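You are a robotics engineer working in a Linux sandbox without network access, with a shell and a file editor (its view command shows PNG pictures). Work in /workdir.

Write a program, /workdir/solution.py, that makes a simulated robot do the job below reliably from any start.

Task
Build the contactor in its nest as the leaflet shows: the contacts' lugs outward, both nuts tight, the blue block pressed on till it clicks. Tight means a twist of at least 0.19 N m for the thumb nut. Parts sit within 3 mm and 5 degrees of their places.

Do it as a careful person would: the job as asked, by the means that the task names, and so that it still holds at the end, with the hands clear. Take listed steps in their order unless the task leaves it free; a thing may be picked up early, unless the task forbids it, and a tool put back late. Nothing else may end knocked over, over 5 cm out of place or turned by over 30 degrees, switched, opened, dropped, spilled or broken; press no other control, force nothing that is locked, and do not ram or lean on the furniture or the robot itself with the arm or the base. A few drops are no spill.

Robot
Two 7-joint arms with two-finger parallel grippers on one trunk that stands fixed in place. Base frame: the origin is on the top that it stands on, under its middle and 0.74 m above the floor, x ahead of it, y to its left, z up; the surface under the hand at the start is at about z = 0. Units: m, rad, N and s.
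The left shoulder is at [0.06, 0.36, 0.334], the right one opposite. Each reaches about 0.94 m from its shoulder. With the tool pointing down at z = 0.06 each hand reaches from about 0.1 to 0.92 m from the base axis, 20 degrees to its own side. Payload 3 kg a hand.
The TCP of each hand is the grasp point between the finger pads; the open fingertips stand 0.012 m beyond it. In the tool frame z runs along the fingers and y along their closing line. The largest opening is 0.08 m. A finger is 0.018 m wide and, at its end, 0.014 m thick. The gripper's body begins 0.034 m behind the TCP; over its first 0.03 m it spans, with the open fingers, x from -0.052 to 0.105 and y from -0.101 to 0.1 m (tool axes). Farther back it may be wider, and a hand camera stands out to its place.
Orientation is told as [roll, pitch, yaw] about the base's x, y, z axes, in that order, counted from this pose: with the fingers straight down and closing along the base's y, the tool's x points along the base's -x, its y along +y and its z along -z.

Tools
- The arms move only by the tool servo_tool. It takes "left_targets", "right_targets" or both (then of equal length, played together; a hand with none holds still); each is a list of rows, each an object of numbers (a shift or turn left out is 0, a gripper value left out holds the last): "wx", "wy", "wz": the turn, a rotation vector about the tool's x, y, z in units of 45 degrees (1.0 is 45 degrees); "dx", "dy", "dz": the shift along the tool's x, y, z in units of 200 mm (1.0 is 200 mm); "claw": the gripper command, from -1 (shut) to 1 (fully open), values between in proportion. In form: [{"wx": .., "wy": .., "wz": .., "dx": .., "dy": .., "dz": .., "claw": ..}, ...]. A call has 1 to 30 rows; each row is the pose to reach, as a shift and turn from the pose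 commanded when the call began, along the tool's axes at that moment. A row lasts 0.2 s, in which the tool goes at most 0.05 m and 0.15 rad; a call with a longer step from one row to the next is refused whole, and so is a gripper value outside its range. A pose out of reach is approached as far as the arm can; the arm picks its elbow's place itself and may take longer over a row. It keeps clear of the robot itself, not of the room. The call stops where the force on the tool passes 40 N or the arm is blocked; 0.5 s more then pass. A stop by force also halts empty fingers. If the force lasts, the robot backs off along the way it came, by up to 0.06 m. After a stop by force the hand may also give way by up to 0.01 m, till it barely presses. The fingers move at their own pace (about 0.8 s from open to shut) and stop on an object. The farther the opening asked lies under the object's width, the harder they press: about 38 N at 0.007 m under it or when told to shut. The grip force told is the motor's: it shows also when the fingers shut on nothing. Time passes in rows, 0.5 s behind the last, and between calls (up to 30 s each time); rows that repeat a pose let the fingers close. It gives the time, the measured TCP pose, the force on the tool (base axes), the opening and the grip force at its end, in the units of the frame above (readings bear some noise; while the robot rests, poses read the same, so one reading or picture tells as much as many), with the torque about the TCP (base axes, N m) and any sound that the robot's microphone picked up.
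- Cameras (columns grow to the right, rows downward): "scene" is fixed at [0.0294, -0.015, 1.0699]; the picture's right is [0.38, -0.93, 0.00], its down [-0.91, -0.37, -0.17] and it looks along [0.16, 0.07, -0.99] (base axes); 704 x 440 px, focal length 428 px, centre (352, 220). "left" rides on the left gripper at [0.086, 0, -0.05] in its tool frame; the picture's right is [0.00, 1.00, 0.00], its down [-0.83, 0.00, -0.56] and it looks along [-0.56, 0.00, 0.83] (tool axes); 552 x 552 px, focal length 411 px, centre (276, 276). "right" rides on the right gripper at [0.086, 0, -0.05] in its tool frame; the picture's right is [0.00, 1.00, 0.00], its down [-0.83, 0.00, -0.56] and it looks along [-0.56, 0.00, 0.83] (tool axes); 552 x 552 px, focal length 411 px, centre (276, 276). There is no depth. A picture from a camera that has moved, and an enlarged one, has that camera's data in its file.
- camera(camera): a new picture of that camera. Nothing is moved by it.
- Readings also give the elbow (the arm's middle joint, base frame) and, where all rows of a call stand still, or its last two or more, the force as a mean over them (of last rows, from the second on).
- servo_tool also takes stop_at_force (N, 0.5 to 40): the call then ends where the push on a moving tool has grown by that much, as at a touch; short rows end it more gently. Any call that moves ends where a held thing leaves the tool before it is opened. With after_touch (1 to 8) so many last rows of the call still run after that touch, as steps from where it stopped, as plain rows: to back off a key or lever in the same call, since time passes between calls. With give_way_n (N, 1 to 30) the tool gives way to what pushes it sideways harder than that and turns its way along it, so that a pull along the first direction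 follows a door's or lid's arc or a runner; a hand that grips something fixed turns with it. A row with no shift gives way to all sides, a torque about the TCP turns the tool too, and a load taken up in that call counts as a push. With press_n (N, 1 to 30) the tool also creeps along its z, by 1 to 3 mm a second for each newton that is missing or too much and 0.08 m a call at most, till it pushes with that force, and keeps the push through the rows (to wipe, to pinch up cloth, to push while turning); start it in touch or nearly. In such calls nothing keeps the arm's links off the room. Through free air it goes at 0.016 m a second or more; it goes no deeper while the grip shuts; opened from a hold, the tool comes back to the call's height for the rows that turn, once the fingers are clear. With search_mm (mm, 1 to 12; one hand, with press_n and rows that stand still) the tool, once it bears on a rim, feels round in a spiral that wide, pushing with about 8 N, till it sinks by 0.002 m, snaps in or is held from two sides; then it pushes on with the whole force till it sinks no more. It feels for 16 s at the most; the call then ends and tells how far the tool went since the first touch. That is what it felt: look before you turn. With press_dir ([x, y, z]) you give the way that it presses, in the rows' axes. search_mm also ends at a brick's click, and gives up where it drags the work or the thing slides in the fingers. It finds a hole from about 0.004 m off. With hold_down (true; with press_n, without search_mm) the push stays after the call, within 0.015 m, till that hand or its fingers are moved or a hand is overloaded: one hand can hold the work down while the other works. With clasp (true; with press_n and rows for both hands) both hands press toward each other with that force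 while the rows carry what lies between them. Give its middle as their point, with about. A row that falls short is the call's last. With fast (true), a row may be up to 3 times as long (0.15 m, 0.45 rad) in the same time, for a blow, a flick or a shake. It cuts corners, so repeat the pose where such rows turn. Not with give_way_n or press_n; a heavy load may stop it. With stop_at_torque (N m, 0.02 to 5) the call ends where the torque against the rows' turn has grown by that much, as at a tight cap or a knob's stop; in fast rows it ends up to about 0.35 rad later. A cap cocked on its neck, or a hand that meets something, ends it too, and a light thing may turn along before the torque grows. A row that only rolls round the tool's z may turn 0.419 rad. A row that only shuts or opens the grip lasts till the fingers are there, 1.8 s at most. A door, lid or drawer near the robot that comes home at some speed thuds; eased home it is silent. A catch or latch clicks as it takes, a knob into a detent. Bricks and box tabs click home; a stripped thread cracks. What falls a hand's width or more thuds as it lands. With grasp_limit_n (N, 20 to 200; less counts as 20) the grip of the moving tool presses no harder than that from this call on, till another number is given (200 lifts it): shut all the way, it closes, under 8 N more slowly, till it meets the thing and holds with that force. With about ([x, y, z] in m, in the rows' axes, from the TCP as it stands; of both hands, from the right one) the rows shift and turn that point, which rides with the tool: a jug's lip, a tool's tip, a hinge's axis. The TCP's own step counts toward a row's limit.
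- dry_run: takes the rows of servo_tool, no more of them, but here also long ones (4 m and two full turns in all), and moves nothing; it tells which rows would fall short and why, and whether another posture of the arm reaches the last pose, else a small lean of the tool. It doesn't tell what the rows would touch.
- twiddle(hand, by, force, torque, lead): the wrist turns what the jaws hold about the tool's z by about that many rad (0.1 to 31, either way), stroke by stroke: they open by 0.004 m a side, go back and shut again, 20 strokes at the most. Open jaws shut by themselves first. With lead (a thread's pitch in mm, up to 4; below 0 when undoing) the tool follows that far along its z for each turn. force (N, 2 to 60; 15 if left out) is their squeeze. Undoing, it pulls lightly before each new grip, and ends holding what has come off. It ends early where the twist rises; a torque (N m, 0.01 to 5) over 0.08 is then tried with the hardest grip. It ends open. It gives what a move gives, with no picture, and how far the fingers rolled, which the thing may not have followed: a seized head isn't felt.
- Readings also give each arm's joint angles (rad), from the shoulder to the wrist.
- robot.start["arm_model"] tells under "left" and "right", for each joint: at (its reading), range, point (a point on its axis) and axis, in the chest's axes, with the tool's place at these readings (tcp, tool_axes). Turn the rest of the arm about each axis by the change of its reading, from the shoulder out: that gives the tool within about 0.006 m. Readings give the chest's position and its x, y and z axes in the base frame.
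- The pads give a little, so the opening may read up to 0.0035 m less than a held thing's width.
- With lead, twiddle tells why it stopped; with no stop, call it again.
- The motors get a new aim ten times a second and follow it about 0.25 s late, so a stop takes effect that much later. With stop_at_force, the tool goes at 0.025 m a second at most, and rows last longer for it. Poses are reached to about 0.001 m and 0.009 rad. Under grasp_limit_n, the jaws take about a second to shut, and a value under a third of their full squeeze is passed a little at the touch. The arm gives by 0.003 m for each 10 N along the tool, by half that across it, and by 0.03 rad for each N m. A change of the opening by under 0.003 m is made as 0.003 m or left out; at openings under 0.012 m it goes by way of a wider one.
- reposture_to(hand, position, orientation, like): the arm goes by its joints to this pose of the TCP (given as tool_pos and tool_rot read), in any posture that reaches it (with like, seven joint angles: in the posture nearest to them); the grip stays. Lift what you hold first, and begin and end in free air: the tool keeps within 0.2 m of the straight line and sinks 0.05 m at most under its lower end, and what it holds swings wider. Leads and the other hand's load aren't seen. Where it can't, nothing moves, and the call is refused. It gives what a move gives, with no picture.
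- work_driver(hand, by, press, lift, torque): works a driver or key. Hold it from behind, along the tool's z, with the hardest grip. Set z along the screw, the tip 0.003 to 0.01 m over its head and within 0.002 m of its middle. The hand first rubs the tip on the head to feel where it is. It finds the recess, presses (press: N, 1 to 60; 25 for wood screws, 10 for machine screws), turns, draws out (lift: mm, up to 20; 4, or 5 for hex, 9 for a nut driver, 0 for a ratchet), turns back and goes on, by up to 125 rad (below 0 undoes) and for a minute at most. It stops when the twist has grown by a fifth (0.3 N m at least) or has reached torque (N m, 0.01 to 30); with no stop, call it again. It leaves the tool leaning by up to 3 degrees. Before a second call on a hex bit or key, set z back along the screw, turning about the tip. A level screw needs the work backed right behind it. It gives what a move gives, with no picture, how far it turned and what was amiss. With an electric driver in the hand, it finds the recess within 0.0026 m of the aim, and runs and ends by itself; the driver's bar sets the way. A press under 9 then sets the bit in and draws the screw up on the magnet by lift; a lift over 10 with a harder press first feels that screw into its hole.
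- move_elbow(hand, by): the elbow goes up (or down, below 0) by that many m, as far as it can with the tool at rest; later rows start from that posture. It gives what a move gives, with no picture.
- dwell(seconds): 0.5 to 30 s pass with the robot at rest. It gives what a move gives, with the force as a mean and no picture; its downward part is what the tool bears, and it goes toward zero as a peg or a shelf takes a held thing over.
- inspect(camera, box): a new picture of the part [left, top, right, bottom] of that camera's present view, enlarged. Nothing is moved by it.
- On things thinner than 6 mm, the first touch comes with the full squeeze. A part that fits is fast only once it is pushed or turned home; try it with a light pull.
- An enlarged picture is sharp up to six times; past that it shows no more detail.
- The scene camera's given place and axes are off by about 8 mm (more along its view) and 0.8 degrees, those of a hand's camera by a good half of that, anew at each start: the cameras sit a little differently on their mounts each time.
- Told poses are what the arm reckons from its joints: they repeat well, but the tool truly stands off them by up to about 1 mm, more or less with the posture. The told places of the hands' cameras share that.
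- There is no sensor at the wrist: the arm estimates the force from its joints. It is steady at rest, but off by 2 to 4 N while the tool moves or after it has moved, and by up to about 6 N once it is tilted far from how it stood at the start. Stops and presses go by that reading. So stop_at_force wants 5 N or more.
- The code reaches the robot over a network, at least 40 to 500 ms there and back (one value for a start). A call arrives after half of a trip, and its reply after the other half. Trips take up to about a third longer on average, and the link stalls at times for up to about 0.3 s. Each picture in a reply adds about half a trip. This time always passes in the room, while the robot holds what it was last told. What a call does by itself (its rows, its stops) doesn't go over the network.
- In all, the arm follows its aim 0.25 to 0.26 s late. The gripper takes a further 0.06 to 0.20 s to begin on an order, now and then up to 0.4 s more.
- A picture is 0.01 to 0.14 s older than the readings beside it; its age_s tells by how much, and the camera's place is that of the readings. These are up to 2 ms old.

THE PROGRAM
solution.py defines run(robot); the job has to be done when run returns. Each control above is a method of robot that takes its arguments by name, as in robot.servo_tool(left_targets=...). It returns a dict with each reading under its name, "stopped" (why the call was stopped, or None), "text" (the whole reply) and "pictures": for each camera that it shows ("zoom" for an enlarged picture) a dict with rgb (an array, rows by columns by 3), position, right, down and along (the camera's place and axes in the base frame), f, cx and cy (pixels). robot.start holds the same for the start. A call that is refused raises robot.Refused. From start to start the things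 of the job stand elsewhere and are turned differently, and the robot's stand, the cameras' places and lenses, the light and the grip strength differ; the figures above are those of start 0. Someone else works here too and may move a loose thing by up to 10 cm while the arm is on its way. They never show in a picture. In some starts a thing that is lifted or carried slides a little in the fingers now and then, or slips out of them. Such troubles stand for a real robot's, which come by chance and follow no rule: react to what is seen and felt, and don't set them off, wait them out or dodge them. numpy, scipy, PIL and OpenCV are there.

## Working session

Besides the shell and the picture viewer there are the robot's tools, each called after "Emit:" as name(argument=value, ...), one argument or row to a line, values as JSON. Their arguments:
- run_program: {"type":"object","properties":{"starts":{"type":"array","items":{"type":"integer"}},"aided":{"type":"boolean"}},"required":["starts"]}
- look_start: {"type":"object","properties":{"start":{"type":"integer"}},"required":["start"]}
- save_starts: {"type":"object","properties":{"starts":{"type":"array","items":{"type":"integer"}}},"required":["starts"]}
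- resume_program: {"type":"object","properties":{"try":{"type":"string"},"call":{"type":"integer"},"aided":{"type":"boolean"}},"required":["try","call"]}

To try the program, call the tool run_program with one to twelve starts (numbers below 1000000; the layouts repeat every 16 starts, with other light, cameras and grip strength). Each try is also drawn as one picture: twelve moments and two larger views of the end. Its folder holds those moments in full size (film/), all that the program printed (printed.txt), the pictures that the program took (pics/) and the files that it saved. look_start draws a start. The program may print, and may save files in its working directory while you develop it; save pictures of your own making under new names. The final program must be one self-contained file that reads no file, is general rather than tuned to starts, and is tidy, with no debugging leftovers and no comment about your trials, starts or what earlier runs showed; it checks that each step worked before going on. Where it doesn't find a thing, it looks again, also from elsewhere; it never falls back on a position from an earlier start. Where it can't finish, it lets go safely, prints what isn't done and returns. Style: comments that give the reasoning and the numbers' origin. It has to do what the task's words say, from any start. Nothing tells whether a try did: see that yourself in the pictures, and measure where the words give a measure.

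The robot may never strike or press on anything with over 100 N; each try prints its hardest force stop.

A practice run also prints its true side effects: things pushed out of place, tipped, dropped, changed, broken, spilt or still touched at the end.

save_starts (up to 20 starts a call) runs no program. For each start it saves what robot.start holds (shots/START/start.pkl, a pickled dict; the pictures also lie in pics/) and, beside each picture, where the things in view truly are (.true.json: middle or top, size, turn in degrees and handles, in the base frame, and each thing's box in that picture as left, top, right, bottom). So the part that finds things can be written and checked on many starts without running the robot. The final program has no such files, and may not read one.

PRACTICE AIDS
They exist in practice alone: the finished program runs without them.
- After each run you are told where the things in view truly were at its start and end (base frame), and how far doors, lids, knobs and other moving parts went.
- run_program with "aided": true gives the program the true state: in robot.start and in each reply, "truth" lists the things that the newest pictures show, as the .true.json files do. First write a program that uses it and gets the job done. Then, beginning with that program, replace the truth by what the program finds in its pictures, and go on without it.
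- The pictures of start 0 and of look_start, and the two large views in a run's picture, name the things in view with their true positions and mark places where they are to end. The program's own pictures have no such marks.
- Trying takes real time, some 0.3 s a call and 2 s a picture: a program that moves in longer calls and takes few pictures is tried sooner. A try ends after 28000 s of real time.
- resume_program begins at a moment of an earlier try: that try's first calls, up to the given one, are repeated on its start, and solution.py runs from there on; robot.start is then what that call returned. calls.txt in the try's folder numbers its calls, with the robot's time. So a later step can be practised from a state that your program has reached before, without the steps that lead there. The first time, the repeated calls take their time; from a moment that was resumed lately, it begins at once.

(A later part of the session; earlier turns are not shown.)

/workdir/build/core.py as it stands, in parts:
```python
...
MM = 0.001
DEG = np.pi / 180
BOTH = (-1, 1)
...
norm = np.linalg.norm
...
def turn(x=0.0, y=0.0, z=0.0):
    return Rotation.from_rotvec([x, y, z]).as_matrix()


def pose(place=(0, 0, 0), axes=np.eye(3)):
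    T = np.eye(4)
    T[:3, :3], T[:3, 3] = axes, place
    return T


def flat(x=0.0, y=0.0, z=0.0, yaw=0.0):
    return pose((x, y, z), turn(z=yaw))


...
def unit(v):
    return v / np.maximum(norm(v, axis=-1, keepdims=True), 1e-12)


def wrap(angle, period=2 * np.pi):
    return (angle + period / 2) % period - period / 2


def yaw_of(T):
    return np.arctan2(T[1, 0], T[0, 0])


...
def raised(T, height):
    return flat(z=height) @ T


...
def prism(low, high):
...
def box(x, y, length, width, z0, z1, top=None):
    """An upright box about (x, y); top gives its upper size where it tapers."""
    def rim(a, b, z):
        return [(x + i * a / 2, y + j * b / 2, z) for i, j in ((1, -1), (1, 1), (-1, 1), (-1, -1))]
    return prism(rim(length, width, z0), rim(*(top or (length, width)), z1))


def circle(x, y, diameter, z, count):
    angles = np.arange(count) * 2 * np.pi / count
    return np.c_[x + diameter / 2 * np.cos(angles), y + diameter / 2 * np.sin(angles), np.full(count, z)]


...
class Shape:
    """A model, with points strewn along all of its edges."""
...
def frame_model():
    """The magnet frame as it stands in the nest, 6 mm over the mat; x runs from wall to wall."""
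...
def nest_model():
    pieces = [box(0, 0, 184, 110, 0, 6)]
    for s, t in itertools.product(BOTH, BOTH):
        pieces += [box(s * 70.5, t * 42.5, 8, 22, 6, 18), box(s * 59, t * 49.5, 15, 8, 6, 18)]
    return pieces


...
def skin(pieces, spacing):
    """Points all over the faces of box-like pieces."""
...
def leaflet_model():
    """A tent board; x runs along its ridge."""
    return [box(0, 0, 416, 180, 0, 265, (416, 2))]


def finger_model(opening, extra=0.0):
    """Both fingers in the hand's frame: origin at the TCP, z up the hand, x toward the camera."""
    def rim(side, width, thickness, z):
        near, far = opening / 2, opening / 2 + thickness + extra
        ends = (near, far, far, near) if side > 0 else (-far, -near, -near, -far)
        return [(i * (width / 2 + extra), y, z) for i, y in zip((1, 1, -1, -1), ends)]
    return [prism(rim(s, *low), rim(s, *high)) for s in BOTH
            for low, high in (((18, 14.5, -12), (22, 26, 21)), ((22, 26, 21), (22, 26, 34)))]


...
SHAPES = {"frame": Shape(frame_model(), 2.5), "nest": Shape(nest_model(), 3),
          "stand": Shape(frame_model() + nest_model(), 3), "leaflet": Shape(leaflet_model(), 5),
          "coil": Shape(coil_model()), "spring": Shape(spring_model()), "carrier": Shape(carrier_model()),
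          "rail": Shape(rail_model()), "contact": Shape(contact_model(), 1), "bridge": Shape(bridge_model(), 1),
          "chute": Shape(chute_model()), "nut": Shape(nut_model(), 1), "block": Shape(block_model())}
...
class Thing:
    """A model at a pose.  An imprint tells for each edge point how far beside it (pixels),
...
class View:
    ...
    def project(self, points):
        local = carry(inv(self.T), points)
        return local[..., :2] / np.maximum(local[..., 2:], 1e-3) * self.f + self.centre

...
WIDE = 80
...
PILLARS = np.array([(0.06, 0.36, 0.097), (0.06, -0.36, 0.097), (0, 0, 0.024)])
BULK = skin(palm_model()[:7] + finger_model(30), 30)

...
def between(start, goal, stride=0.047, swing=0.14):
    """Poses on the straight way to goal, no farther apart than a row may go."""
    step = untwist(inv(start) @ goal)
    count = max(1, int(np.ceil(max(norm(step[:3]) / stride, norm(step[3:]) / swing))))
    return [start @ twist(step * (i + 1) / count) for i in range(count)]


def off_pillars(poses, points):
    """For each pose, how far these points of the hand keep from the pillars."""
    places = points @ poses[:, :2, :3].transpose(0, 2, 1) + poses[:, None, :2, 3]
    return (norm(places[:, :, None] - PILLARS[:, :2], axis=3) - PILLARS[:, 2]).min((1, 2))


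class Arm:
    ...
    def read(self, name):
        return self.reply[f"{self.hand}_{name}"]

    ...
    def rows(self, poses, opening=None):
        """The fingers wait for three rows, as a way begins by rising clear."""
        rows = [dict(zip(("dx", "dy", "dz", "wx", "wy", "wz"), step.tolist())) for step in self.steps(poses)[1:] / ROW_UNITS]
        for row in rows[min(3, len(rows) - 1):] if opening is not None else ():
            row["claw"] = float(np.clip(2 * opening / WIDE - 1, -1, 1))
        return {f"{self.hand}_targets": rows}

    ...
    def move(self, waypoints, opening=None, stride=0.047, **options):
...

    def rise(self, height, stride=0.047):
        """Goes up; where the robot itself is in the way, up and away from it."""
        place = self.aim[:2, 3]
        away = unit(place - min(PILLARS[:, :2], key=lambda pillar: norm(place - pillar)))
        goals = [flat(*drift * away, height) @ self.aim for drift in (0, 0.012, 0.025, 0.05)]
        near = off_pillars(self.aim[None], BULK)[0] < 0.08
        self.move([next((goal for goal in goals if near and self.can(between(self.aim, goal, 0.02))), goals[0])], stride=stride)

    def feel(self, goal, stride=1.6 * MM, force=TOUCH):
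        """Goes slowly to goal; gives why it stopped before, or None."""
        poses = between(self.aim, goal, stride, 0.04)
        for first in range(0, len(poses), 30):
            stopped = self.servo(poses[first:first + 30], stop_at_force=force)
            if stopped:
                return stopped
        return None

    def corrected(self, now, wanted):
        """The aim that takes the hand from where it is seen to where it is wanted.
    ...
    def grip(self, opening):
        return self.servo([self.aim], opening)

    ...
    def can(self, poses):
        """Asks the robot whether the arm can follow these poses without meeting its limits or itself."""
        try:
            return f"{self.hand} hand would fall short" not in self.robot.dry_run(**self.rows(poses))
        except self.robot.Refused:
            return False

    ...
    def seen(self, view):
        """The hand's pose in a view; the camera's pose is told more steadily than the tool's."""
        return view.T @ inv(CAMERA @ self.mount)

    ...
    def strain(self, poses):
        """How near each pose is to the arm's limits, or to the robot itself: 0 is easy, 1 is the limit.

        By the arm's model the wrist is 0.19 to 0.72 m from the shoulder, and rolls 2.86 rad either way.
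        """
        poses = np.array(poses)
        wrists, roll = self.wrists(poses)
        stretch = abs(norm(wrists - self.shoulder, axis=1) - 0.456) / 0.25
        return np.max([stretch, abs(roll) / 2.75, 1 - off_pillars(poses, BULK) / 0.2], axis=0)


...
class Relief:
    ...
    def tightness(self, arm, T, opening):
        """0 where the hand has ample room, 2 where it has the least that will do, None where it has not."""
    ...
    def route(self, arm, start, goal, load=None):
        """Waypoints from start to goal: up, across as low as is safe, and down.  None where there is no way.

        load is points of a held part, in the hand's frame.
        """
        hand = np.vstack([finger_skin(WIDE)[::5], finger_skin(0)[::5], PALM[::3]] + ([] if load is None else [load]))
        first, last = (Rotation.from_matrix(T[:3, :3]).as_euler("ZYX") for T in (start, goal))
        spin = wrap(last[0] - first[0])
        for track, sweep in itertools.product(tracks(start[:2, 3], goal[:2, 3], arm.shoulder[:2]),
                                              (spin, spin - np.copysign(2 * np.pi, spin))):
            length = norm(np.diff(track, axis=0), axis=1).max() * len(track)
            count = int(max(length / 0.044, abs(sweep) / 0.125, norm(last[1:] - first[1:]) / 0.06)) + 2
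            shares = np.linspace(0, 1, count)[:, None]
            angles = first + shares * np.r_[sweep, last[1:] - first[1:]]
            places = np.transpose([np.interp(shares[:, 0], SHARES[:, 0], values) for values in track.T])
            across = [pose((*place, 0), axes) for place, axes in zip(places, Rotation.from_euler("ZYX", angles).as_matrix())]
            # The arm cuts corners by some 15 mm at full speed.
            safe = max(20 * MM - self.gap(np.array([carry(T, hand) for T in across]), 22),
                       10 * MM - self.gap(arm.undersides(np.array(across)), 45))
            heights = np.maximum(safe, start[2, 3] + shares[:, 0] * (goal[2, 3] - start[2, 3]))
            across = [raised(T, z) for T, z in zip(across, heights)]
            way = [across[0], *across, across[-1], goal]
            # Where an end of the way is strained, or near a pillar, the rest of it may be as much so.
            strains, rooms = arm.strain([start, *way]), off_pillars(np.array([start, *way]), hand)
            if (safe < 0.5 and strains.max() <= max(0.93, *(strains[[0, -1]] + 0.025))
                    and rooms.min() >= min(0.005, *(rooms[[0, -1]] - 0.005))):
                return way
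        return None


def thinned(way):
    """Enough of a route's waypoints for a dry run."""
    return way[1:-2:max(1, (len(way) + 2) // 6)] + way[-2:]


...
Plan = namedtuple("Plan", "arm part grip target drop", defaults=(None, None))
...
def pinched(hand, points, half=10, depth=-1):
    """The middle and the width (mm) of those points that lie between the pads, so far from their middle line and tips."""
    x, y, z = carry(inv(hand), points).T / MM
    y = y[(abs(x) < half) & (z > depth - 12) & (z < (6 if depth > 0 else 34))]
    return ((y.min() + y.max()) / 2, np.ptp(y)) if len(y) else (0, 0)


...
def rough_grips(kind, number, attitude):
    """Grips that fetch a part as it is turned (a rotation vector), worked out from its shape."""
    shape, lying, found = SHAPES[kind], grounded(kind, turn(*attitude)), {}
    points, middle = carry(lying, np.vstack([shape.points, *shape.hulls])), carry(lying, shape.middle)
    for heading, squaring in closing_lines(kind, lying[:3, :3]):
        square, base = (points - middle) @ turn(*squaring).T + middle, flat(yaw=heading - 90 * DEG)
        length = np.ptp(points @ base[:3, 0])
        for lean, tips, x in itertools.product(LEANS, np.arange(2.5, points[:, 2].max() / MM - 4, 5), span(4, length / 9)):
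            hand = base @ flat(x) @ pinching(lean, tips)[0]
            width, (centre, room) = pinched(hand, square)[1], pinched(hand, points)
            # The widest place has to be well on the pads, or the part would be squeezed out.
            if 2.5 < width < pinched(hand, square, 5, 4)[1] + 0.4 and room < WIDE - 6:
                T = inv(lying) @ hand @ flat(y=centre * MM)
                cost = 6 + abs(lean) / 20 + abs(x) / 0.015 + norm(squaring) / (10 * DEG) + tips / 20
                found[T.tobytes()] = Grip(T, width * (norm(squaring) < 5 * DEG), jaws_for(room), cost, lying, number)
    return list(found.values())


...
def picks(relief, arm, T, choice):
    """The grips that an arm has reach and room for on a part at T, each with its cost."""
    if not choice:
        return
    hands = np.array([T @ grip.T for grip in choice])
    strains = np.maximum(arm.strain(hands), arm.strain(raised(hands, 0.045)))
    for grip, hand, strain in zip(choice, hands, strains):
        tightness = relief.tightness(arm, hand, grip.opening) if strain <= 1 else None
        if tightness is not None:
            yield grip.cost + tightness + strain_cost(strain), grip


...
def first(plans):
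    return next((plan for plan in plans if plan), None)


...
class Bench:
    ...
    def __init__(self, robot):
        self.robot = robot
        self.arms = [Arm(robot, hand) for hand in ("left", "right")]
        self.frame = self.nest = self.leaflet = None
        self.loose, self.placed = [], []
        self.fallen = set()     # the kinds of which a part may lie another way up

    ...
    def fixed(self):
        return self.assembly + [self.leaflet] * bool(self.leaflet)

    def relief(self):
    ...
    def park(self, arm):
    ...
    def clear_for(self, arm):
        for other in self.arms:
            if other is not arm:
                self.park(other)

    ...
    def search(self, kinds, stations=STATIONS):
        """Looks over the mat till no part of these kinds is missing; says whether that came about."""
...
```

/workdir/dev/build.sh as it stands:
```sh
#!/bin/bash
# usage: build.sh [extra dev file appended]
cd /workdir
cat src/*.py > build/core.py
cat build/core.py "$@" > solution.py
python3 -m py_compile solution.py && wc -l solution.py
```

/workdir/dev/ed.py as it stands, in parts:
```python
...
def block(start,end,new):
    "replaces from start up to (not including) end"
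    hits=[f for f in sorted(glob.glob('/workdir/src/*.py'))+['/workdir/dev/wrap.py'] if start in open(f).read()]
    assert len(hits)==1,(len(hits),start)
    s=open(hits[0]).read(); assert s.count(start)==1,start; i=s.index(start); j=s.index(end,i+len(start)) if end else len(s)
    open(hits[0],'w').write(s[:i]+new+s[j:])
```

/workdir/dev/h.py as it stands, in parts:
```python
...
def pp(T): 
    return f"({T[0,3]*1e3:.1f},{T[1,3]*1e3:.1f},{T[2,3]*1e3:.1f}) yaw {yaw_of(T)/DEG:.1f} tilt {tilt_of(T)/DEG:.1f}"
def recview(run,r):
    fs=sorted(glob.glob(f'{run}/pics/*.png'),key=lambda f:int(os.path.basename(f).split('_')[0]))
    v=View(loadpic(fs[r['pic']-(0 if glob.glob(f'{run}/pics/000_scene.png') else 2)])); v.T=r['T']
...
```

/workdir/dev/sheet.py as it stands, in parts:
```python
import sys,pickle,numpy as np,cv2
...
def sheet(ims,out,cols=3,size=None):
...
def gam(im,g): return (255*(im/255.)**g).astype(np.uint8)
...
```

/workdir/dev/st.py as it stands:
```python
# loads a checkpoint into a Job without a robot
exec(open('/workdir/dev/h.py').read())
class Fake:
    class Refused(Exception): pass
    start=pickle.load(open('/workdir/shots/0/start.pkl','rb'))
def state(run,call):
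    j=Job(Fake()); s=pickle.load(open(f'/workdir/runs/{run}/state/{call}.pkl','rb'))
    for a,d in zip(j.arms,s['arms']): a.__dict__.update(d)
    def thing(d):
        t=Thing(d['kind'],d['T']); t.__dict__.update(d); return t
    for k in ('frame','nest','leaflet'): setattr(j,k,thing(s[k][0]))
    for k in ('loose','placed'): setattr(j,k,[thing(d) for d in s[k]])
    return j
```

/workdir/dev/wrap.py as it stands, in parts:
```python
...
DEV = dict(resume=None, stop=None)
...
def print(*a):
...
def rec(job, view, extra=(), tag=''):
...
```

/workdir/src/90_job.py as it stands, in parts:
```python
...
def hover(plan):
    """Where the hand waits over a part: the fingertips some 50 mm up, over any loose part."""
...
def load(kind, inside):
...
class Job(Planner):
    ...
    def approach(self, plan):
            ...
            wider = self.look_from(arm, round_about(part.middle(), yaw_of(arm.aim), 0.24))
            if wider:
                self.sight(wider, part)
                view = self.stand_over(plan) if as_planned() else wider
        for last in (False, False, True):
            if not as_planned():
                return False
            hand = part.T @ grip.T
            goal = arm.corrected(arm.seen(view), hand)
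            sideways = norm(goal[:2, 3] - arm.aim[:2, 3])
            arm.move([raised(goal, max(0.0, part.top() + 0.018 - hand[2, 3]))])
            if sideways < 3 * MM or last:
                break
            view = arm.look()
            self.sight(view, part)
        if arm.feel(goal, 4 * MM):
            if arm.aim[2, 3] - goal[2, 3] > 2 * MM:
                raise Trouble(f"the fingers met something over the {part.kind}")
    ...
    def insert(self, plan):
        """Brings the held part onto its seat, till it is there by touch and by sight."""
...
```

View /workdir/view/a.png

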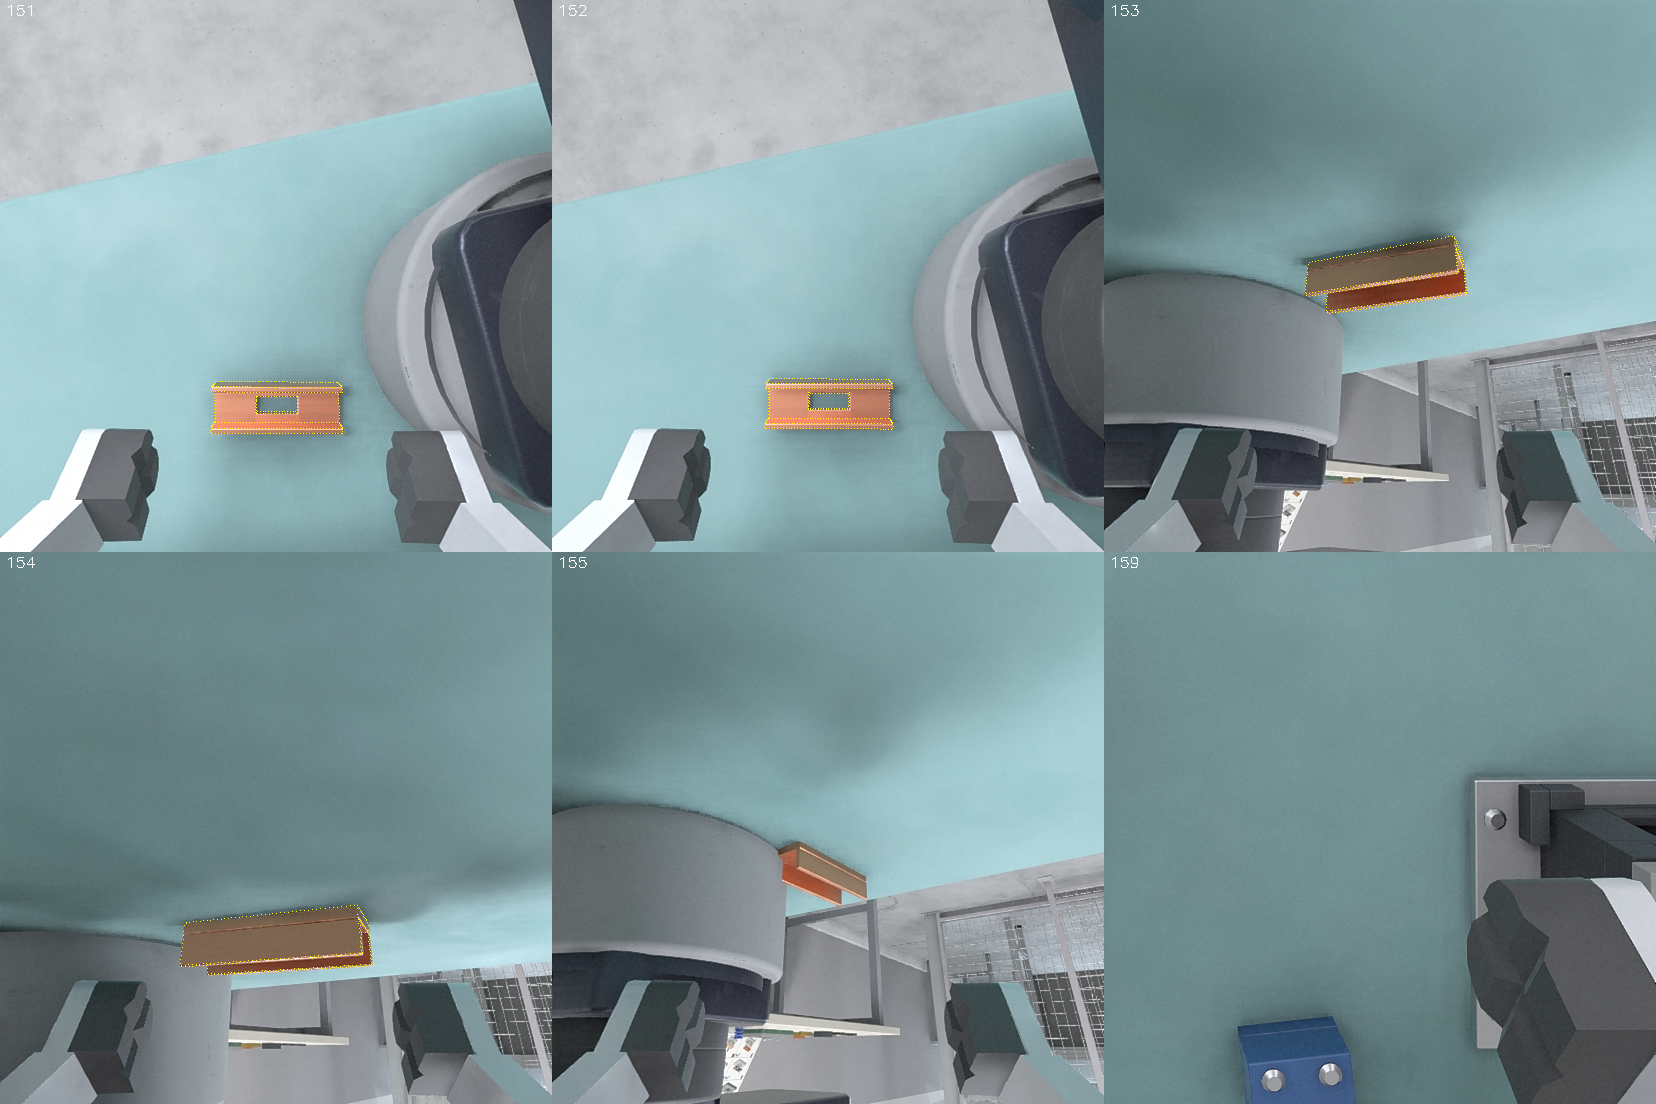

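```bash
cd /workdir && cat dev/h.py | head -40; cat dev/opt_release.py | head -30; cat > /tmp/t2.py <<'EOF'
exec(open('/workdir/dev/h.py').read())
run='/workdir/runs/034_start44'; REC=pickle.load(open(run+'/rec.pkl','rb'))
ims=[]
for n in (151,153):
    r=[r for r in REC if r['pic']==n][-1]; v=recview(run,r)
    im=cv2.resize(gam(v.rgb,0.7),None,fx=1.4,fy=1.4)
    for (d,z,col) in ((100,0,(255,0,0)),(100,30,(255,255,0)),(48,100,(0,255,255)),(90,45,(255,0,255))):
        for p in v.project(circle(0,0,d,z,120)*MM): cv2.circle(im,tuple(int(1.4*x) for x in np.clip(p,-999,9999)),1,col,-1)
    ims.append(im)
sheet(ims,'/workdir/view/a.png',2)
EOF
python3 /tmp/t2.py
```

```text
# dev helper: loads the current sources
import glob,sys,pickle,json,time,os
sys.path.insert(0,'/workdir/dev')
for _f in sorted(glob.glob('/workdir/src/*.py')): exec(compile(open(_f).read(),_f,'exec'))
from sheet import sheet,gam
from PIL import Image
np.set_printoptions(precision=3,suppress=True,linewidth=200)
def loadpic(path):
    p=json.load(open(path[:-4]+'.json')); p['rgb']=np.array(Image.open(path).convert('RGB')); return p
def draw(view,things,others=(),im=None,k=1,col=(255,0,255)):
    if im is None: im=cv2.resize(gam(view.rgb,0.7),None,fx=k,fy=k,interpolation=cv2.INTER_CUBIC)
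    for t in things:
        keep=view.visible(t,[*things,*others])
        if len(keep):
            px=view.measure(t,keep,1)[1]
            for p in ((px+0.5)*k-0.5).round().astype(int):
                if 0<=p[0]<im.shape[1] and 0<=p[1]<im.shape[0]: im[p[1],p[0]]=col
    return im
def pp(T): 
    return f"({T[0,3]*1e3:.1f},{T[1,3]*1e3:.1f},{T[2,3]*1e3:.1f}) yaw {yaw_of(T)/DEG:.1f} tilt {tilt_of(T)/DEG:.1f}"
def recview(run,r):
    fs=sorted(glob.glob(f'{run}/pics/*.png'),key=lambda f:int(os.path.basename(f).split('_')[0]))
    v=View(loadpic(fs[r['pic']-(0 if glob.glob(f'{run}/pics/000_scene.png') else 2)])); v.T=r['T']
    v.fingers=[Thing('fingers',r['fingers'],None,finger_shape(round(r['opening'])))]; return v
def f6(T): return ' '.join(f'{v:.1f}' for v in untwist(T) / spread(1, 1, 1, 1, 1, 1))

# dev experiment: the fingers open early over the seat, once for each kind, to practise the recovery
_done = set()
_lower = Job.lower; _gripping = Job.gripping
def lower(j, plan, goal):
    k = plan.part.kind
    if k not in _done:
        _done.add(k); LOG('TEST early release', k)
        plan.arm.grip(release(plan.grip)); j._lost = j.inside
        raise Trouble('test release')
    return _lower(j, plan, goal)
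Job.lower = lower
Job.gripping = lambda j: _gripping(j) and j.inside is not getattr(j, '_lost', None)
```

View /workdir/view/a.png

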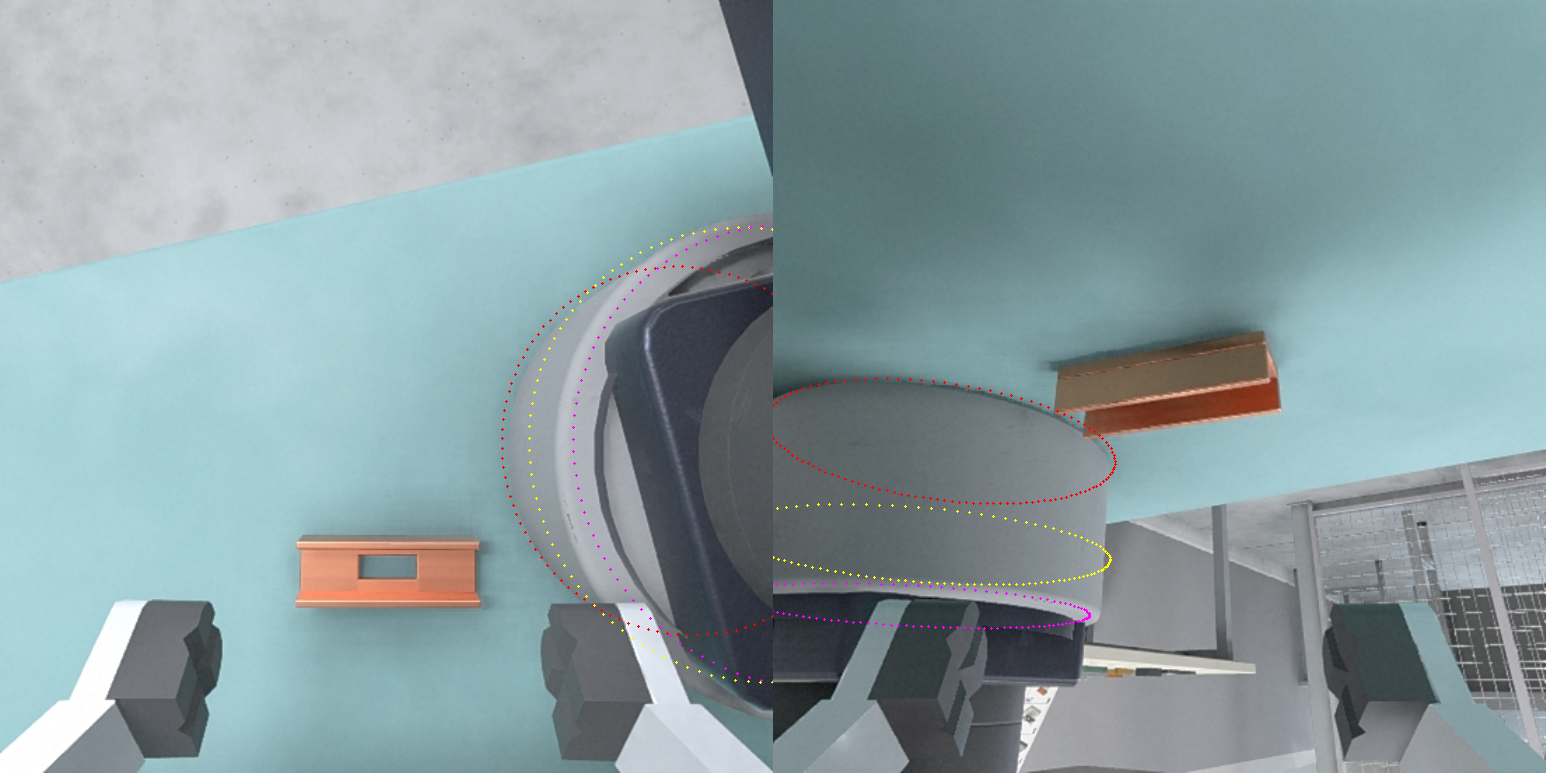

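```bash
cd /workdir && cat > dev/opt_dry.py <<'EOF'

DEV['resume']='/workdir/runs/034_start44/state/512.pkl'
def work(j):
    part=min((p for p in j.loose if p.kind=='bridge'),key=lambda p:norm(p.T[:2,3]))
    relief=j.relief(); out=[]
    for arm in j.arms:
        j.clear_for(arm); j.park(arm)
        for line,side,lean,cant in itertools.product((0,90),BOTH,(-55,-40,-30,-15,0,15,27),(-25,-12,0,12,25)):
            H=part.T@flat(0,0,0,(line+90*side)*DEG)@pose((0,0,0.019),turn(x=cant*DEG)@turn(y=lean*DEG))
            hov=raised(H,0.045); st=max(arm.strain([H,hov]))
            if off_pillars(np.array([H]),BULK)[0]<-0.02: continue
            way=relief.route(arm,arm.aim,hov); routed=way is not None
            if not routed:
                mid=flat(0.25,0.1*arm.side,0.25,np.pi); way=[mid,mid,raised(hov,0.1),hov]; rows=[mid,raised(hov,0.1),hov,H]
            else: rows=[*thinned(way),H]
            try: r=j.robot.dry_run(**arm.rows(rows))
            except j.robot.Refused as e: r={'x fall short':str(e)}
            bad=[v for k,v in r.items() if 'fall short' in k]
            out.append(dict(arm=arm.hand,line=line,side=side,lean=lean,cant=cant,H=H,strain=st,routed=routed,bad=str(bad[0]) if bad else None,n=len(rows)))
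    pickle.dump(out,open('dry.pkl','wb'))
    raise SystemExit
Job.work=work
EOF
dev/build.sh dev/wrap.py dev/opt_dry.py
```

```text
2398 solution.py
```

Emit:
resume_program(
  try="034_start44",
  call=512,
)

```text
start 44: the program ran to its end; ended at 734 s after 248 calls; force stops 0; side effects: none; picture: runs/035_start44/film.png
truly, at the start (base frame, m): magnet coil middle [0.227, 0.343, 0.014], turned -10.0 degrees; return spring middle [0.387, 0.367, 0.007], turned 37.0 degrees; contact carrier middle [0.26, 0.523, 0.02], turned -18.0 degrees; contact bridge middle [0.213, 0.064, 0.006], turned 38.0 degrees; contact bridge middle [0.374, 0.295, 0.006], turned -130.0 degrees; contact bridge middle [0.01, -0.087, 0.006], turned 167.0 degrees; terminal rail middle [0.282, 0.376, 0.011], turned -88.0 degrees; fixed contact middle [0.46, 0.02, 0.01], turned -51.0 degrees; fixed contact middle [0.177, 0.175, 0.01], turned -124.0 degrees; fixed contact middle [0.318, -0.104, 0.01], turned 69.0 degrees; terminal rail middle [0.382, 0.508, 0.011], turned 120.0 degrees; fixed contact middle [0.354, -0.16, 0.01], turned -83.0 degrees; fixed contact middle [0.138, -0.114, 0.01], turned -101.0 degrees; fixed contact middle [0.415, -0.076, 0.01], turned 153.0 degrees; arc chute middle [0.461, 0.279, 0.02], turned 92.0 degrees; thumb nut middle [0.116, -0.009, 0.007], turned -88.0 degrees
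truly, at the end (base frame, m): return spring middle [0.3, 0.15, 0.047], turned 27.0 degrees; contact carrier middle [0.299, 0.15, 0.074], turned -90.0 degrees; contact bridge middle [0.3, 0.15, 0.089], turned 90.0 degrees; contact bridge middle [0.299, 0.12, 0.088], turned 90.0 degrees; contact bridge middle [0.01, -0.087, 0.006], turned 167.0 degrees; terminal rail middle [0.27, 0.15, 0.077], turned -90.0 degrees; fixed contact middle [0.269, 0.12, 0.086], turned -90.0 degrees; fixed contact middle [0.268, 0.179, 0.086], turned -90.0 degrees; fixed contact middle [0.332, 0.121, 0.086], turned 90.0 degrees; terminal rail middle [0.33, 0.151, 0.077], turned 90.0 degrees; fixed contact middle [0.268, 0.149, 0.086], turned -89.0 degrees; fixed contact middle [0.332, 0.181, 0.086], turned 91.0 degrees; fixed contact middle [0.332, 0.151, 0.086], turned 91.0 degrees; arc chute middle [0.419, -0.28, 0.02], turned 90.0 degrees; thumb nut middle [0.116, -0.009, 0.007], turned -88.0 degrees; thumb nut middle [0.197, -0.278, 0.007], turned -71.0 degrees
```

```bash
cd /workdir && cat > /tmp/t3.py <<'EOF'
exec(open('/workdir/dev/st.py').read())
import re
out=pickle.load(open('/workdir/runs/035_start44/dry.pkl','rb'))
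j=state('034_start44',512)
last=None
for o in out:
    key=(o['arm'],o['line'],o['side'],o['lean'])
    if key!=last: print(); print(key,'yaw %.0f'%(yaw_of(o['H'])/DEG),end=': '); last=key
    b=o['bad']
    if b:
        m=re.search(r'row (\d+): (.*?); short by ([\d.]+) m',b); why=m.group(2) if m else b
        why='body' if 'body' in why else 'other' if 'other arm' in why else 'self' if 'itself' in why else why[:12]
        b=f"{why}@{int(m.group(1))-o['n'] if m else ''}{'P' if 'another posture' in o['bad'] else ''}"
    print(f"[{o['cant']} s{o['strain']:.2f}{'' if o['routed'] else '*'} {b or 'OK'}]",end=' ')
EOF
python3 /tmp/t3.py
```

```text
('left', 0, -1, -55) yaw 108: [-25 s0.81* body@-2] [-12 s0.81* other@-2] [0 s0.80 other@-3] [12 s0.82 other@-2] [25 s0.83 other@-2] 
('left', 0, -1, -40) yaw 96: [-25 s0.96* body@-2P] [-12 s0.96* other@-2P] [0 s0.94 other@-3P] [12 s0.87 other@-2P] [25 s0.78 other@-2] 
('left', 0, -1, -30) yaw 90: [-25 s1.05 other@-3] [-12 s1.04 other@-3P] [0 s1.01 other@-2P] [12 s0.93 other@-2P] [25 s0.82 other@-2P] 
('left', 0, -1, -15) yaw 80: [-12 s1.10 body@-4] [0 s1.04 body@-2] [12 s0.96 body@-2] [25 s0.88 OK] 
('left', 0, -1, 0) yaw 77: [-25 s1.10 body@-4] [-12 s1.10 body@-4] [0 s1.04 body@-2] [12 s0.99 body@-2] [25 s0.93 OK] 
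('left', 0, -1, 15) yaw 70: [-25 s1.10 body@-3] [0 s1.05 body@-1] [12 s1.04 body@-2] [25 s0.98 body@0] 
('left', 0, -1, 27) yaw 65: [-25 s1.09 body@-3] [0 s1.06 joint 1, 2 a@-2] [12 s1.10 body@-2] [25 s1.06 body@-1] 
('left', 0, 1, -55) yaw -72: [-25 s1.10 body@-2] [0 s1.07* body@-2] [25 s1.09 body@-4] 
('left', 0, 1, -40) yaw -84: [-25 s1.13 body@-2] [-12 s1.10 body@-2] [0 s1.05* body@-2] [12 s1.09 body@-3] [25 s1.08 body@-3] 
('left', 0, 1, -30) yaw -90: [-25 s1.08 body@-2] [-12 s1.09 body@-2] [0 s1.05* body@-2] [12 s1.09 body@-2] [25 s1.10 body@-4] 
('left', 0, 1, -15) yaw -97: [-25 s1.03 joint 1, 2 a@-2] [-12 s1.04 body@-2] [0 s1.05 body@-2] [12 s1.06* body@-2] [25 s1.06 other@-3] 
('left', 0, 1, 0) yaw -103: [-25 s1.00 body@-1P] [-12 s0.95 body@-2P] [0 s0.94 body@-2P] [12 s0.96 body@-2] [25 s0.96 body@-2] 
('left', 0, 1, 15) yaw -110: [-25 s0.98 OK] [-12 s0.94 body@-2] [0 s0.90 body@-2] [12 s0.90 body@-2] [25 s0.89 other@-3] 
('left', 0, 1, 27) yaw -115: [-25 s0.98 other@-2P] [-12 s0.94 other@-2P] [0 s0.89 other@-2P] [12 s0.85 other@-3] [25 s0.83 other@-3] 
('left', 90, -1, -55) yaw -162: [-25 s0.89 OK] [-12 s0.89 OK] [0 s0.88 OK] [12 s0.89 body@0] [25 s1.01 body@0P] 
('left', 90, -1, -40) yaw -174: [-25 s0.93 OK] [-12 s0.94 OK] [0 s0.93 body@0] [12 s0.94 body@0] [25 s1.05 body@-1] 
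('left', 90, -1, -30) yaw -180: [-25 s0.97 other@-2P] [-12 s0.97 OK] [0 s0.96 body@0] [12 s0.97 body@0] [25 s1.01 body@-2] 
('left', 90, -1, -15) yaw 173: [-25 s1.02 other@-2] [-12 s1.03 body@-2] [0 s1.02 body@-1] [12 s1.04 body@-2] [25 s1.04 body@-2] 
('left', 90, -1, 0) yaw 167: [-25 s1.06 other@-2] [0 s1.07 body@-2] 
('left', 90, -1, 15) yaw 160: [-25 s1.10 body@-4] [-12 s1.09 body@-4] [0 s1.07 body@-2] [12 s1.08 body@-3] 
('left', 90, -1, 27) yaw 155: [-25 s1.10 body@-4] [-12 s1.09 body@-4] [0 s1.06 body@-3] [12 s1.08 body@-2] [25 s1.09 body@-2] 
('left', 90, 1, -55) yaw 18: [-25 s1.09 body@-4] [-12 s1.10 body@-4] [0 s1.06 body@-3] [12 s1.08 body@-4] 
('left', 90, 1, -40) yaw -13: [0 s1.07 body@-3] [25 s1.08 body@-4] 
('left', 90, 1, -30) yaw -6: [-12 s1.09 body@-3] [0 s1.07 body@-3] [12 s1.09 joint 2, 7 a@-4] [25 s1.10 body@-3] 
('left', 90, 1, -15) yaw -10: [-12 s1.08 body@-3] [0 s1.07 body@-2] [12 s1.09 body@-3] [25 s1.10 body@-3] 
('left', 90, 1, 0) yaw -13: [0 s1.07 body@-2] [25 s1.06 other@-3] 
('left', 90, 1, 15) yaw -20: [-25 s1.04 body@-2] [-12 s1.04 body@-2] [0 s1.02 body@-2] [12 s1.03 body@-3] [25 s1.02 other@-2] 
('left', 90, 1, 27) yaw -25: [-25 s0.98 body@-1] [-12 s0.98 body@-1] [0 s0.97 body@0] [12 s0.98 body@0] [25 s0.98 other@-2P] 
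('right', 0, -1, -55) yaw 108: [-25 s1.14* joint 4 at i@-2] [-12 s1.17* joint 2, 4 a@-2] [0 s1.17* joint 4 at i@-2] [12 s1.16* joint 2, 4 a@-2] [25 s1.15* joint 4 at i@-2] 
('right', 0, -1, -40) yaw 96: [-25 s1.13* joint 2, 4 a@-2P] [-12 s1.17* joint 2, 4 a@-2P] [0 s1.17 body@-3P] [12 s1.11* joint 2, 4 a@-2] [25 s1.05* joint 4 at i@-2] 
('right', 0, -1, -30) yaw 90: [-25 s1.09* joint 2, 4 a@-2] [-12 s1.16* joint 2, 4 a@-2P] [0 s1.18* joint 2, 4 a@-2P] [12 s1.15* joint 2, 4 a@-2P] [25 s1.13* joint 2, 4 a@-2P] 
('right', 0, -1, -15) yaw 80: [-12 s1.10 body@-3] [0 s1.15 joint 4, 7 a@-3] [12 s1.17 joint 4, 7 a@-3] [25 s1.17 OK] 
('right', 0, -1, 0) yaw 77: [-25 s1.10 body@-3] [-12 s1.10 body@-3] [0 s1.04* joint 2, 7 a@-2] [12 s1.07* joint 7 at i@-2] [25 s1.08* joint 4, 7 a@-2P] 
('right', 0, -1, 15) yaw 70: [-25 s1.10 body@-2] [0 s1.05* body@-2] [12 s1.04* body@-2] [25 s0.98* body@-2] 
('right', 0, -1, 27) yaw 65: [-25 s1.09 body@-2] [0 s1.06* body@-2] [12 s1.10 body@-3] [25 s1.06* body@-2] 
('right', 0, 1, -55) yaw -72: [-25 s1.10 body@-2] [0 s1.06 body@-3] [25 s1.09 body@-3] 
('right', 0, 1, -40) yaw -84: [-25 s1.07 body@-2] [-12 s1.10 body@-2] [0 s1.05 body@-3] [12 s1.09 body@-3] [25 s1.08 body@-3] 
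('right', 0, 1, -30) yaw -90: [-25 s1.08 body@-2] [-12 s1.09 body@-3] [0 s1.05 body@-3] [12 s1.09 body@-3] [25 s1.10 body@-3] 
('right', 0, 1, -15) yaw -97: [-25 s0.97 body@-3] [-12 s1.04 body@0] [0 s1.05 body@0] [12 s1.06 body@-2] [25 s1.06 body@-3] 
('right', 0, 1, 0) yaw -103: [-25 s1.08* joint 2, 4 a@-2P] [-12 s1.07* OK] [0 s1.03* OK] [12 s0.96* body@0] [25 s0.96* body@-2] 
('right', 0, 1, 15) yaw -110: [-25 s1.17 body@-5P] [-12 s1.17 body@-5P] [0 s1.15 body@-5P] [12 s1.09* joint 2, 4 a@-2P] [25 s0.99* OK] 
('right', 0, 1, 27) yaw -115: [-25 s1.15* joint 2, 4 a@-2P] [-12 s1.16* joint 2, 4 a@-2P] [0 s1.18* joint 2, 4 a@-2P] [12 s1.15* joint 2, 4 a@-2P] [25 s1.08* joint 2, 4 a@-2P] 
('right', 90, -1, -55) yaw -162: [-25 s1.08* joint 4 at i@-2] [-12 s1.04 body@0] [0 s0.97 body@0] [12 s0.89 body@-1] [25 s1.01 body@-1] 
('right', 90, -1, -40) yaw -174: [-25 s1.17 joint 2, 7 a@-5] [-12 s1.13 body@0] [0 s1.05 body@0] [12 s0.94 body@-1] [25 s1.05 body@-2] 
('right', 90, -1, -30) yaw -180: [-25 s1.18* joint 2, 4 a@-2] [-12 s1.15 body@0] [0 s1.07 body@0] [12 s0.97 body@-1] [25 s1.01 body@-3] 
('right', 90, -1, -15) yaw 173: [-25 s1.17* joint 2, 4 a@-2] [-12 s1.16 body@0] [0 s1.07 body@-1] [12 s1.04 body@-2] [25 s1.04 body@-3] 
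('right', 90, -1, 0) yaw 167: [-25 s1.18* joint 2, 4 a@-2] [0 s1.07 body@-2] 
('right', 90, -1, 15) yaw 160: [-25 s1.12 body@-3] [-12 s1.14 body@-3] [0 s1.09 body@-2] [12 s1.08 body@-3] 
('right', 90, -1, 27) yaw 155: [-25 s1.10 body@-2] [-12 s1.10 body@-3] [0 s1.13 body@-3] [12 s1.08 joint 2, 4 a@-4] [25 s1.09 body@-3] 
('right', 90, 1, -55) yaw 18: [-25 s1.09 body@-3] [-12 s1.10 body@-3] [0 s1.06 body@-3] [12 s1.08 body@-3] 
('right', 90, 1, -40) yaw -13: [0 s1.07 body@-3] [25 s1.08 body@-3] 
('right', 90, 1, -30) yaw -6: [-12 s1.09 body@-3] [0 s1.07 body@-2] [12 s1.09 body@-2] [25 s1.10 body@-3] 
('right', 90, 1, -15) yaw -10: [-12 s1.08 body@-2] [0 s1.07 body@-2] [12 s1.09 body@-2] [25 s1.12 body@-2] 
('right', 90, 1, 0) yaw -13: [0 s1.07 body@-2] [25 s1.18* joint 2, 4 a@-2] 
('right', 90, 1, 15) yaw -20: [-25 s1.04 body@-2] [-12 s1.04 body@-2] [0 s1.07 body@-1] [12 s1.16 joint 4 at i@-2] [25 s1.17* joint 2, 4 a@-2] 
('right', 90, 1, 27) yaw -25: [-25 s0.98 body@-2] [-12 s0.98 body@-1] [0 s1.08 body@0] [12 s1.16 body@-4] [25 s1.17* joint 2, 4 a@-2] 
```

```bash
cd /workdir && python3 - <<'EOF'
import sys; sys.path.insert(0,'/workdir/dev'); from ed import *
sub('''def finger_model(opening, extra=0.0):''','''def plinth_model():
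    """The foot of the camera's post, which stands on the base frame's origin."""
    return [prism(circle(0, 0, 99, 0, 16), circle(0, 0, 99, 45, 16)), box(0, 0, 66, 66, 45, 60)]


def finger_model(opening, extra=0.0):''')
sub('''          "stand": Shape(frame_model() + nest_model(), 3), "leaflet": Shape(leaflet_model(), 5),
''','''          "stand": Shape(frame_model() + nest_model(), 3),
          "leaflet": Shape(leaflet_model(), 5), "plinth": Shape(plinth_model(), 5),
''')
sub('''        return self.assembly + [self.leaflet] * bool(self.leaflet)
''','''        return [*self.assembly, self.plinth] + [self.leaflet] * bool(self.leaflet)
''')
sub('''        self.frame = self.nest = self.leaflet = None
''','''        self.frame = self.nest = self.leaflet = None
        self.plinth = Thing("plinth", np.eye(4))
''')
block('''    def rise(self, height, stride=0.047):''','''    def feel(self''','''    def eased(self, goal, drifts):
        """Where the robot itself is in the way of a goal: the goal moved away from it, by the least drift that will do."""
        place = goal[:2, 3]
        away = unit(place - min(PILLARS[:, :2], key=lambda pillar: norm(place - pillar)))
        goals = [flat(*drift * MM * away) @ goal for drift in (0, *drifts)] * bool(off_pillars(goal[None], BULK)[0] < 0.08)
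        return next((T for T in goals if self.can(between(self.aim, T, 0.02))), goal)

    def rise(self, height, stride=0.047):
        self.move([self.eased(raised(self.aim, height), (12, 25, 50))], stride=stride)

''')
sub('''        """How near each pose is to the arm's limits, or to the robot itself: 0 is easy, 1 is the limit.

        By the arm's model the wrist is 0.19 to 0.72 m from the shoulder, and rolls 2.86 rad either way.
        """''','''        """How near each pose is to the arm's limits, or to the robot itself: 0 is easy, 1 is hard, UTMOST the limit.

        By the arm's model the wrist is 0.19 to 0.72 m from the shoulder, and rolls 2.86 rad either way.
        """''')
sub('''        return np.max([stretch, abs(roll) / 2.75, 1 - off_pillars(poses, BULK) / 0.2], axis=0)
''','''        room = off_pillars(poses, BULK)
        return np.max([stretch, abs(roll) / 2.75, 1 - room / 0.2 + 0.05 * (room < 0)], axis=0)
''')
sub('''BULK = skin(''','''UTMOST = 1.05
BULK = skin(''')
sub('''tightness = relief.tightness(arm, hand, grip.opening) if strain <= 1 else None''','''tightness = relief.tightness(arm, hand, grip.opening) if strain <= UTMOST else None''')
sub('''        spin = wrap(last[0] - first[0])
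''','''        spin, strained = wrap(last[0] - first[0]), [(0.06, None)]
''')
sub('''            if (safe < 0.5 and strains.max() <= max(0.93, *(strains[[0, -1]] + 0.025))
                    and rooms.min() >= min(0.005, *(rooms[[0, -1]] - 0.005))):
                return way
        return None
''','''            excess = strains.max() - max(0.93, *(strains[[0, -1]] + 0.025))
            if safe < 0.5 and rooms.min() >= min(0.005, *(rooms[[0, -1]] - 0.005)):
                if excess <= 0:
                    return way
                strained.append((excess, way))
        return min(strained, key=rating_of)[1]
''')
sub('''            goal = arm.corrected(arm.seen(view), hand)
            sideways''','''            goal = arm.eased(arm.corrected(arm.seen(view), hand), (1, 2, 3))    # the jaws have 5 mm to spare
            sideways''')
sub('''        square, base = (points - middle) @ turn(*squaring).T + middle, flat(yaw=heading - 90 * DEG)
''','''        square, skewed = ((points - middle) @ turn(*share * squaring).T + middle for share in (1, -0.5))
        base = flat(yaw=heading - 90 * DEG)
''')
sub('''            # The widest place has to be well on the pads, or the part would be squeezed out.
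            if 2.5 < width < pinched(hand, square, 5, 4)[1] + 0.4 and room < WIDE - 6:
''','''            # The part would be squeezed out if its widest place were not well on the pads,
            # or if it could also get narrower by turning the wrong way.
            if (2.5 < width < pinched(hand, square, 5, 4)[1] + 0.4 and room < WIDE - 6
                    and pinched(hand, skewed)[1] - room > 0.25 * (room - width) - 0.1):
''')
EOF
grep -n "strain" src/*.py | grep -v "^src/50" | cut -c1-160; cat > /tmp/t4.py <<'EOF'
exec(open('/workdir/dev/st.py').read())
j=state('034_start44',512)
part=min((p for p in j.loose if p.kind=='bridge'),key=lambda p:norm(p.T[:2,3])); relief=j.relief()
for choice in (grips,all_grips):
  print(choice.__name__)
  for arm in j.arms:
    arm.aim=arm.home
    r=sorted(picks(relief,arm,part.T,choice(part)),key=rating_of)
    print(arm.hand,len(r))
    for c,g in r[:8]:
        H=part.T@g.T; print('  %.1f'%c,pp(H),g.width,np.round(arm.strain([H,raised(H,.045)]),2),relief.route(arm,arm.aim,hover(Plan(arm,part,g))) is not None)
EOF
python3 /tmp/t4.py; cat dev/t_stress.py
```

```text
src/60_room.py:77:        spin, strained = wrap(last[0] - first[0]), [(0.06, None)]
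src/60_room.py:92:            # Where an end of the way is strained, or near a pillar, the rest of it may be as much so.
src/60_room.py:93:            strains, rooms = arm.strain([start, *way]), off_pillars(np.array([start, *way]), hand)
src/60_room.py:94:            excess = strains.max() - max(0.93, *(strains[[0, -1]] + 0.025))
src/60_room.py:98:                strained.append((excess, way))
src/60_room.py:99:        return min(strained, key=rating_of)[1]
src/70_plan.py:160:def strain_cost(strain):
src/70_plan.py:162:    return 1.5 * strain ** 4 + 80 * max(0.0, strain - 0.93)
src/70_plan.py:170:    strains = np.maximum(arm.strain(hands), arm.strain(raised(hands, 0.045)))
src/70_plan.py:171:    for grip, hand, strain in zip(choice, hands, strains):
src/70_plan.py:172:        tightness = relief.tightness(arm, hand, grip.opening) if strain <= UTMOST else None
src/70_plan.py:174:            yield grip.cost + tightness + strain_cost(strain), grip
src/70_plan.py:181:        strain = arm.strain([hand, raised(hand, 0.08)]).max()
src/70_plan.py:182:        for drop in DROPS.get(kind, (0,)) if strain <= 1 else ():
src/70_plan.py:185:                yield tightness + 0.5 * drop + strain_cost(strain), seat @ twin, drop * MM
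src/80_bench.py:77:            if arm.strain([T])[0] < 1 and relief.tightness(arm, T, WIDE) == 0 and self.travel(arm, T, WIDE, None, relief):
grips
left 15
  2.2 (6.5,-100.7,17.5) yaw -103.3 tilt 0.0 15.8 [0.9 0.9] True
  2.3 (9.0,-90.0,19.4) yaw -103.3 tilt 15.0 15.8 [0.89 0.9 ] True
  2.9 (8.7,-91.5,20.3) yaw -103.3 tilt 27.0 15.8 [0.89 0.89] True
  2.9 (6.0,-102.7,19.4) yaw -103.3 tilt 15.0 15.8 [0.89 0.89] True
  3.5 (12.0,-77.4,19.4) yaw -103.3 tilt 15.0 15.8 [0.93 0.93] True
  3.5 (5.7,-104.2,20.3) yaw -103.3 tilt 27.0 15.8 [0.89 0.89] True
  3.5 (11.7,-78.9,20.3) yaw -103.3 tilt 27.0 15.8 [0.89 0.9 ] True
  3.7 (8.3,-93.0,20.5) yaw 76.7 tilt 40.0 15.8 [0.92 0.92] True
right 0
all_grips
left 147
  2.2 (6.5,-100.7,17.5) yaw -103.3 tilt 0.0 15.8 [0.9 0.9] True
  2.3 (9.0,-90.0,19.4) yaw -103.3 tilt 15.0 15.8 [0.89 0.9 ] True
  2.9 (8.7,-91.5,20.3) yaw -103.3 tilt 27.0 15.8 [0.89 0.89] True
  2.9 (6.0,-102.7,19.4) yaw -103.3 tilt 15.0 15.8 [0.89 0.89] True
  3.5 (12.0,-77.4,19.4) yaw -103.3 tilt 15.0 15.8 [0.93 0.93] True
  3.5 (5.7,-104.2,20.3) yaw -103.3 tilt 27.0 15.8 [0.89 0.89] True
  3.5 (11.7,-78.9,20.3) yaw -103.3 tilt 27.0 15.8 [0.89 0.9 ] True
  3.7 (8.3,-93.0,20.5) yaw 76.7 tilt 40.0 15.8 [0.92 0.92] True
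right 5
  19.0 (8.3,-93.0,14.5) yaw -103.3 tilt 0.0 15.800000000000006 [0.96 1.04] True
  20.3 (12.6,-71.9,17.2) yaw 96.7 tilt 48.0 0.0 [0.93 1.  ] False
  21.2 (8.2,-93.6,14.5) yaw -83.3 tilt 0.0 0.0 [0.96 1.04] True
  21.6 (12.2,-77.4,17.2) yaw 96.7 tilt 48.0 0.0 [0.94 1.02] False
  23.0 (11.4,-82.9,17.2) yaw 96.7 tilt 48.0 0.0 [0.96 1.04] False
exec(open('/workdir/dev/st.py').read())
import re
Arm.can=lambda a,p: a.strain(p).max()<0.985
Bench.clear_for=lambda s,a:None
rng=np.random.default_rng(int(sys.argv[1])); picksl=[]
for f in glob.glob('/workdir/runs/03[02]*/dev.log'):
    last=None
    for l in open(f):
        if 'checkpoint' in l: last=int(l.split()[0])
        m=re.search(r'PICK (\w+) \w+ \((-?\d+),(-?\d+),',l)
        if m: picksl.append((f.split('/')[3],last,m[1],np.array([int(m[2]),int(m[3])])*MM))
n=bad=0; t0=time.time(); rough=0
while time.time()-t0<float(sys.argv[2]):
    run,call,kind,xy=picksl[rng.integers(len(picksl))]
    j=state(run,call); ps=[p for p in j.loose if p.kind==kind]
    if not ps: continue
    part=min(ps,key=lambda p:norm(p.T[:2,3]-xy)); rest=0 if rng.random()<0.4 else rng.integers(1,len(rests(kind)))
    part.T=flat(*(part.T[:2,3]+rng.normal(0,0.035,2)),0,rng.uniform(0,7))@rests(kind)[rest].T
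    if Relief(j.besides(part)).under(carry(part.T,part.shape.points),1).max()>0 or (norm(part.corners()[:,None,:2]-PILLARS[:,:2],axis=2)-PILLARS[:,2]+0.015).min()<0: continue
    for a in j.arms: a.aim=a.home; a.parked=False
    t=time.time(); p=j.seating_plan([part]) or j.freeing_plan([part]); n+=1; rough+=bool(p and p.grip.cost>=6)
    if not p: bad+=1; print(run,call,kind,rest,pp(part.T),'foot %.0f'%((norm(part.middle()[:2]-PILLARS[:,:2],axis=1)).min()*1e3),'leaf %.0f'%(abs((inv(j.leaflet.T)@part.T)[1,3])*1e3-90),'frame %.0f'%(norm(part.T[:2,3]-j.frame.T[:2,3])*1e3),len(j.placed),'%.0fs'%(time.time()-t),flush=True)
print(n,'cases',bad,'no plan',rough,'rough')
```

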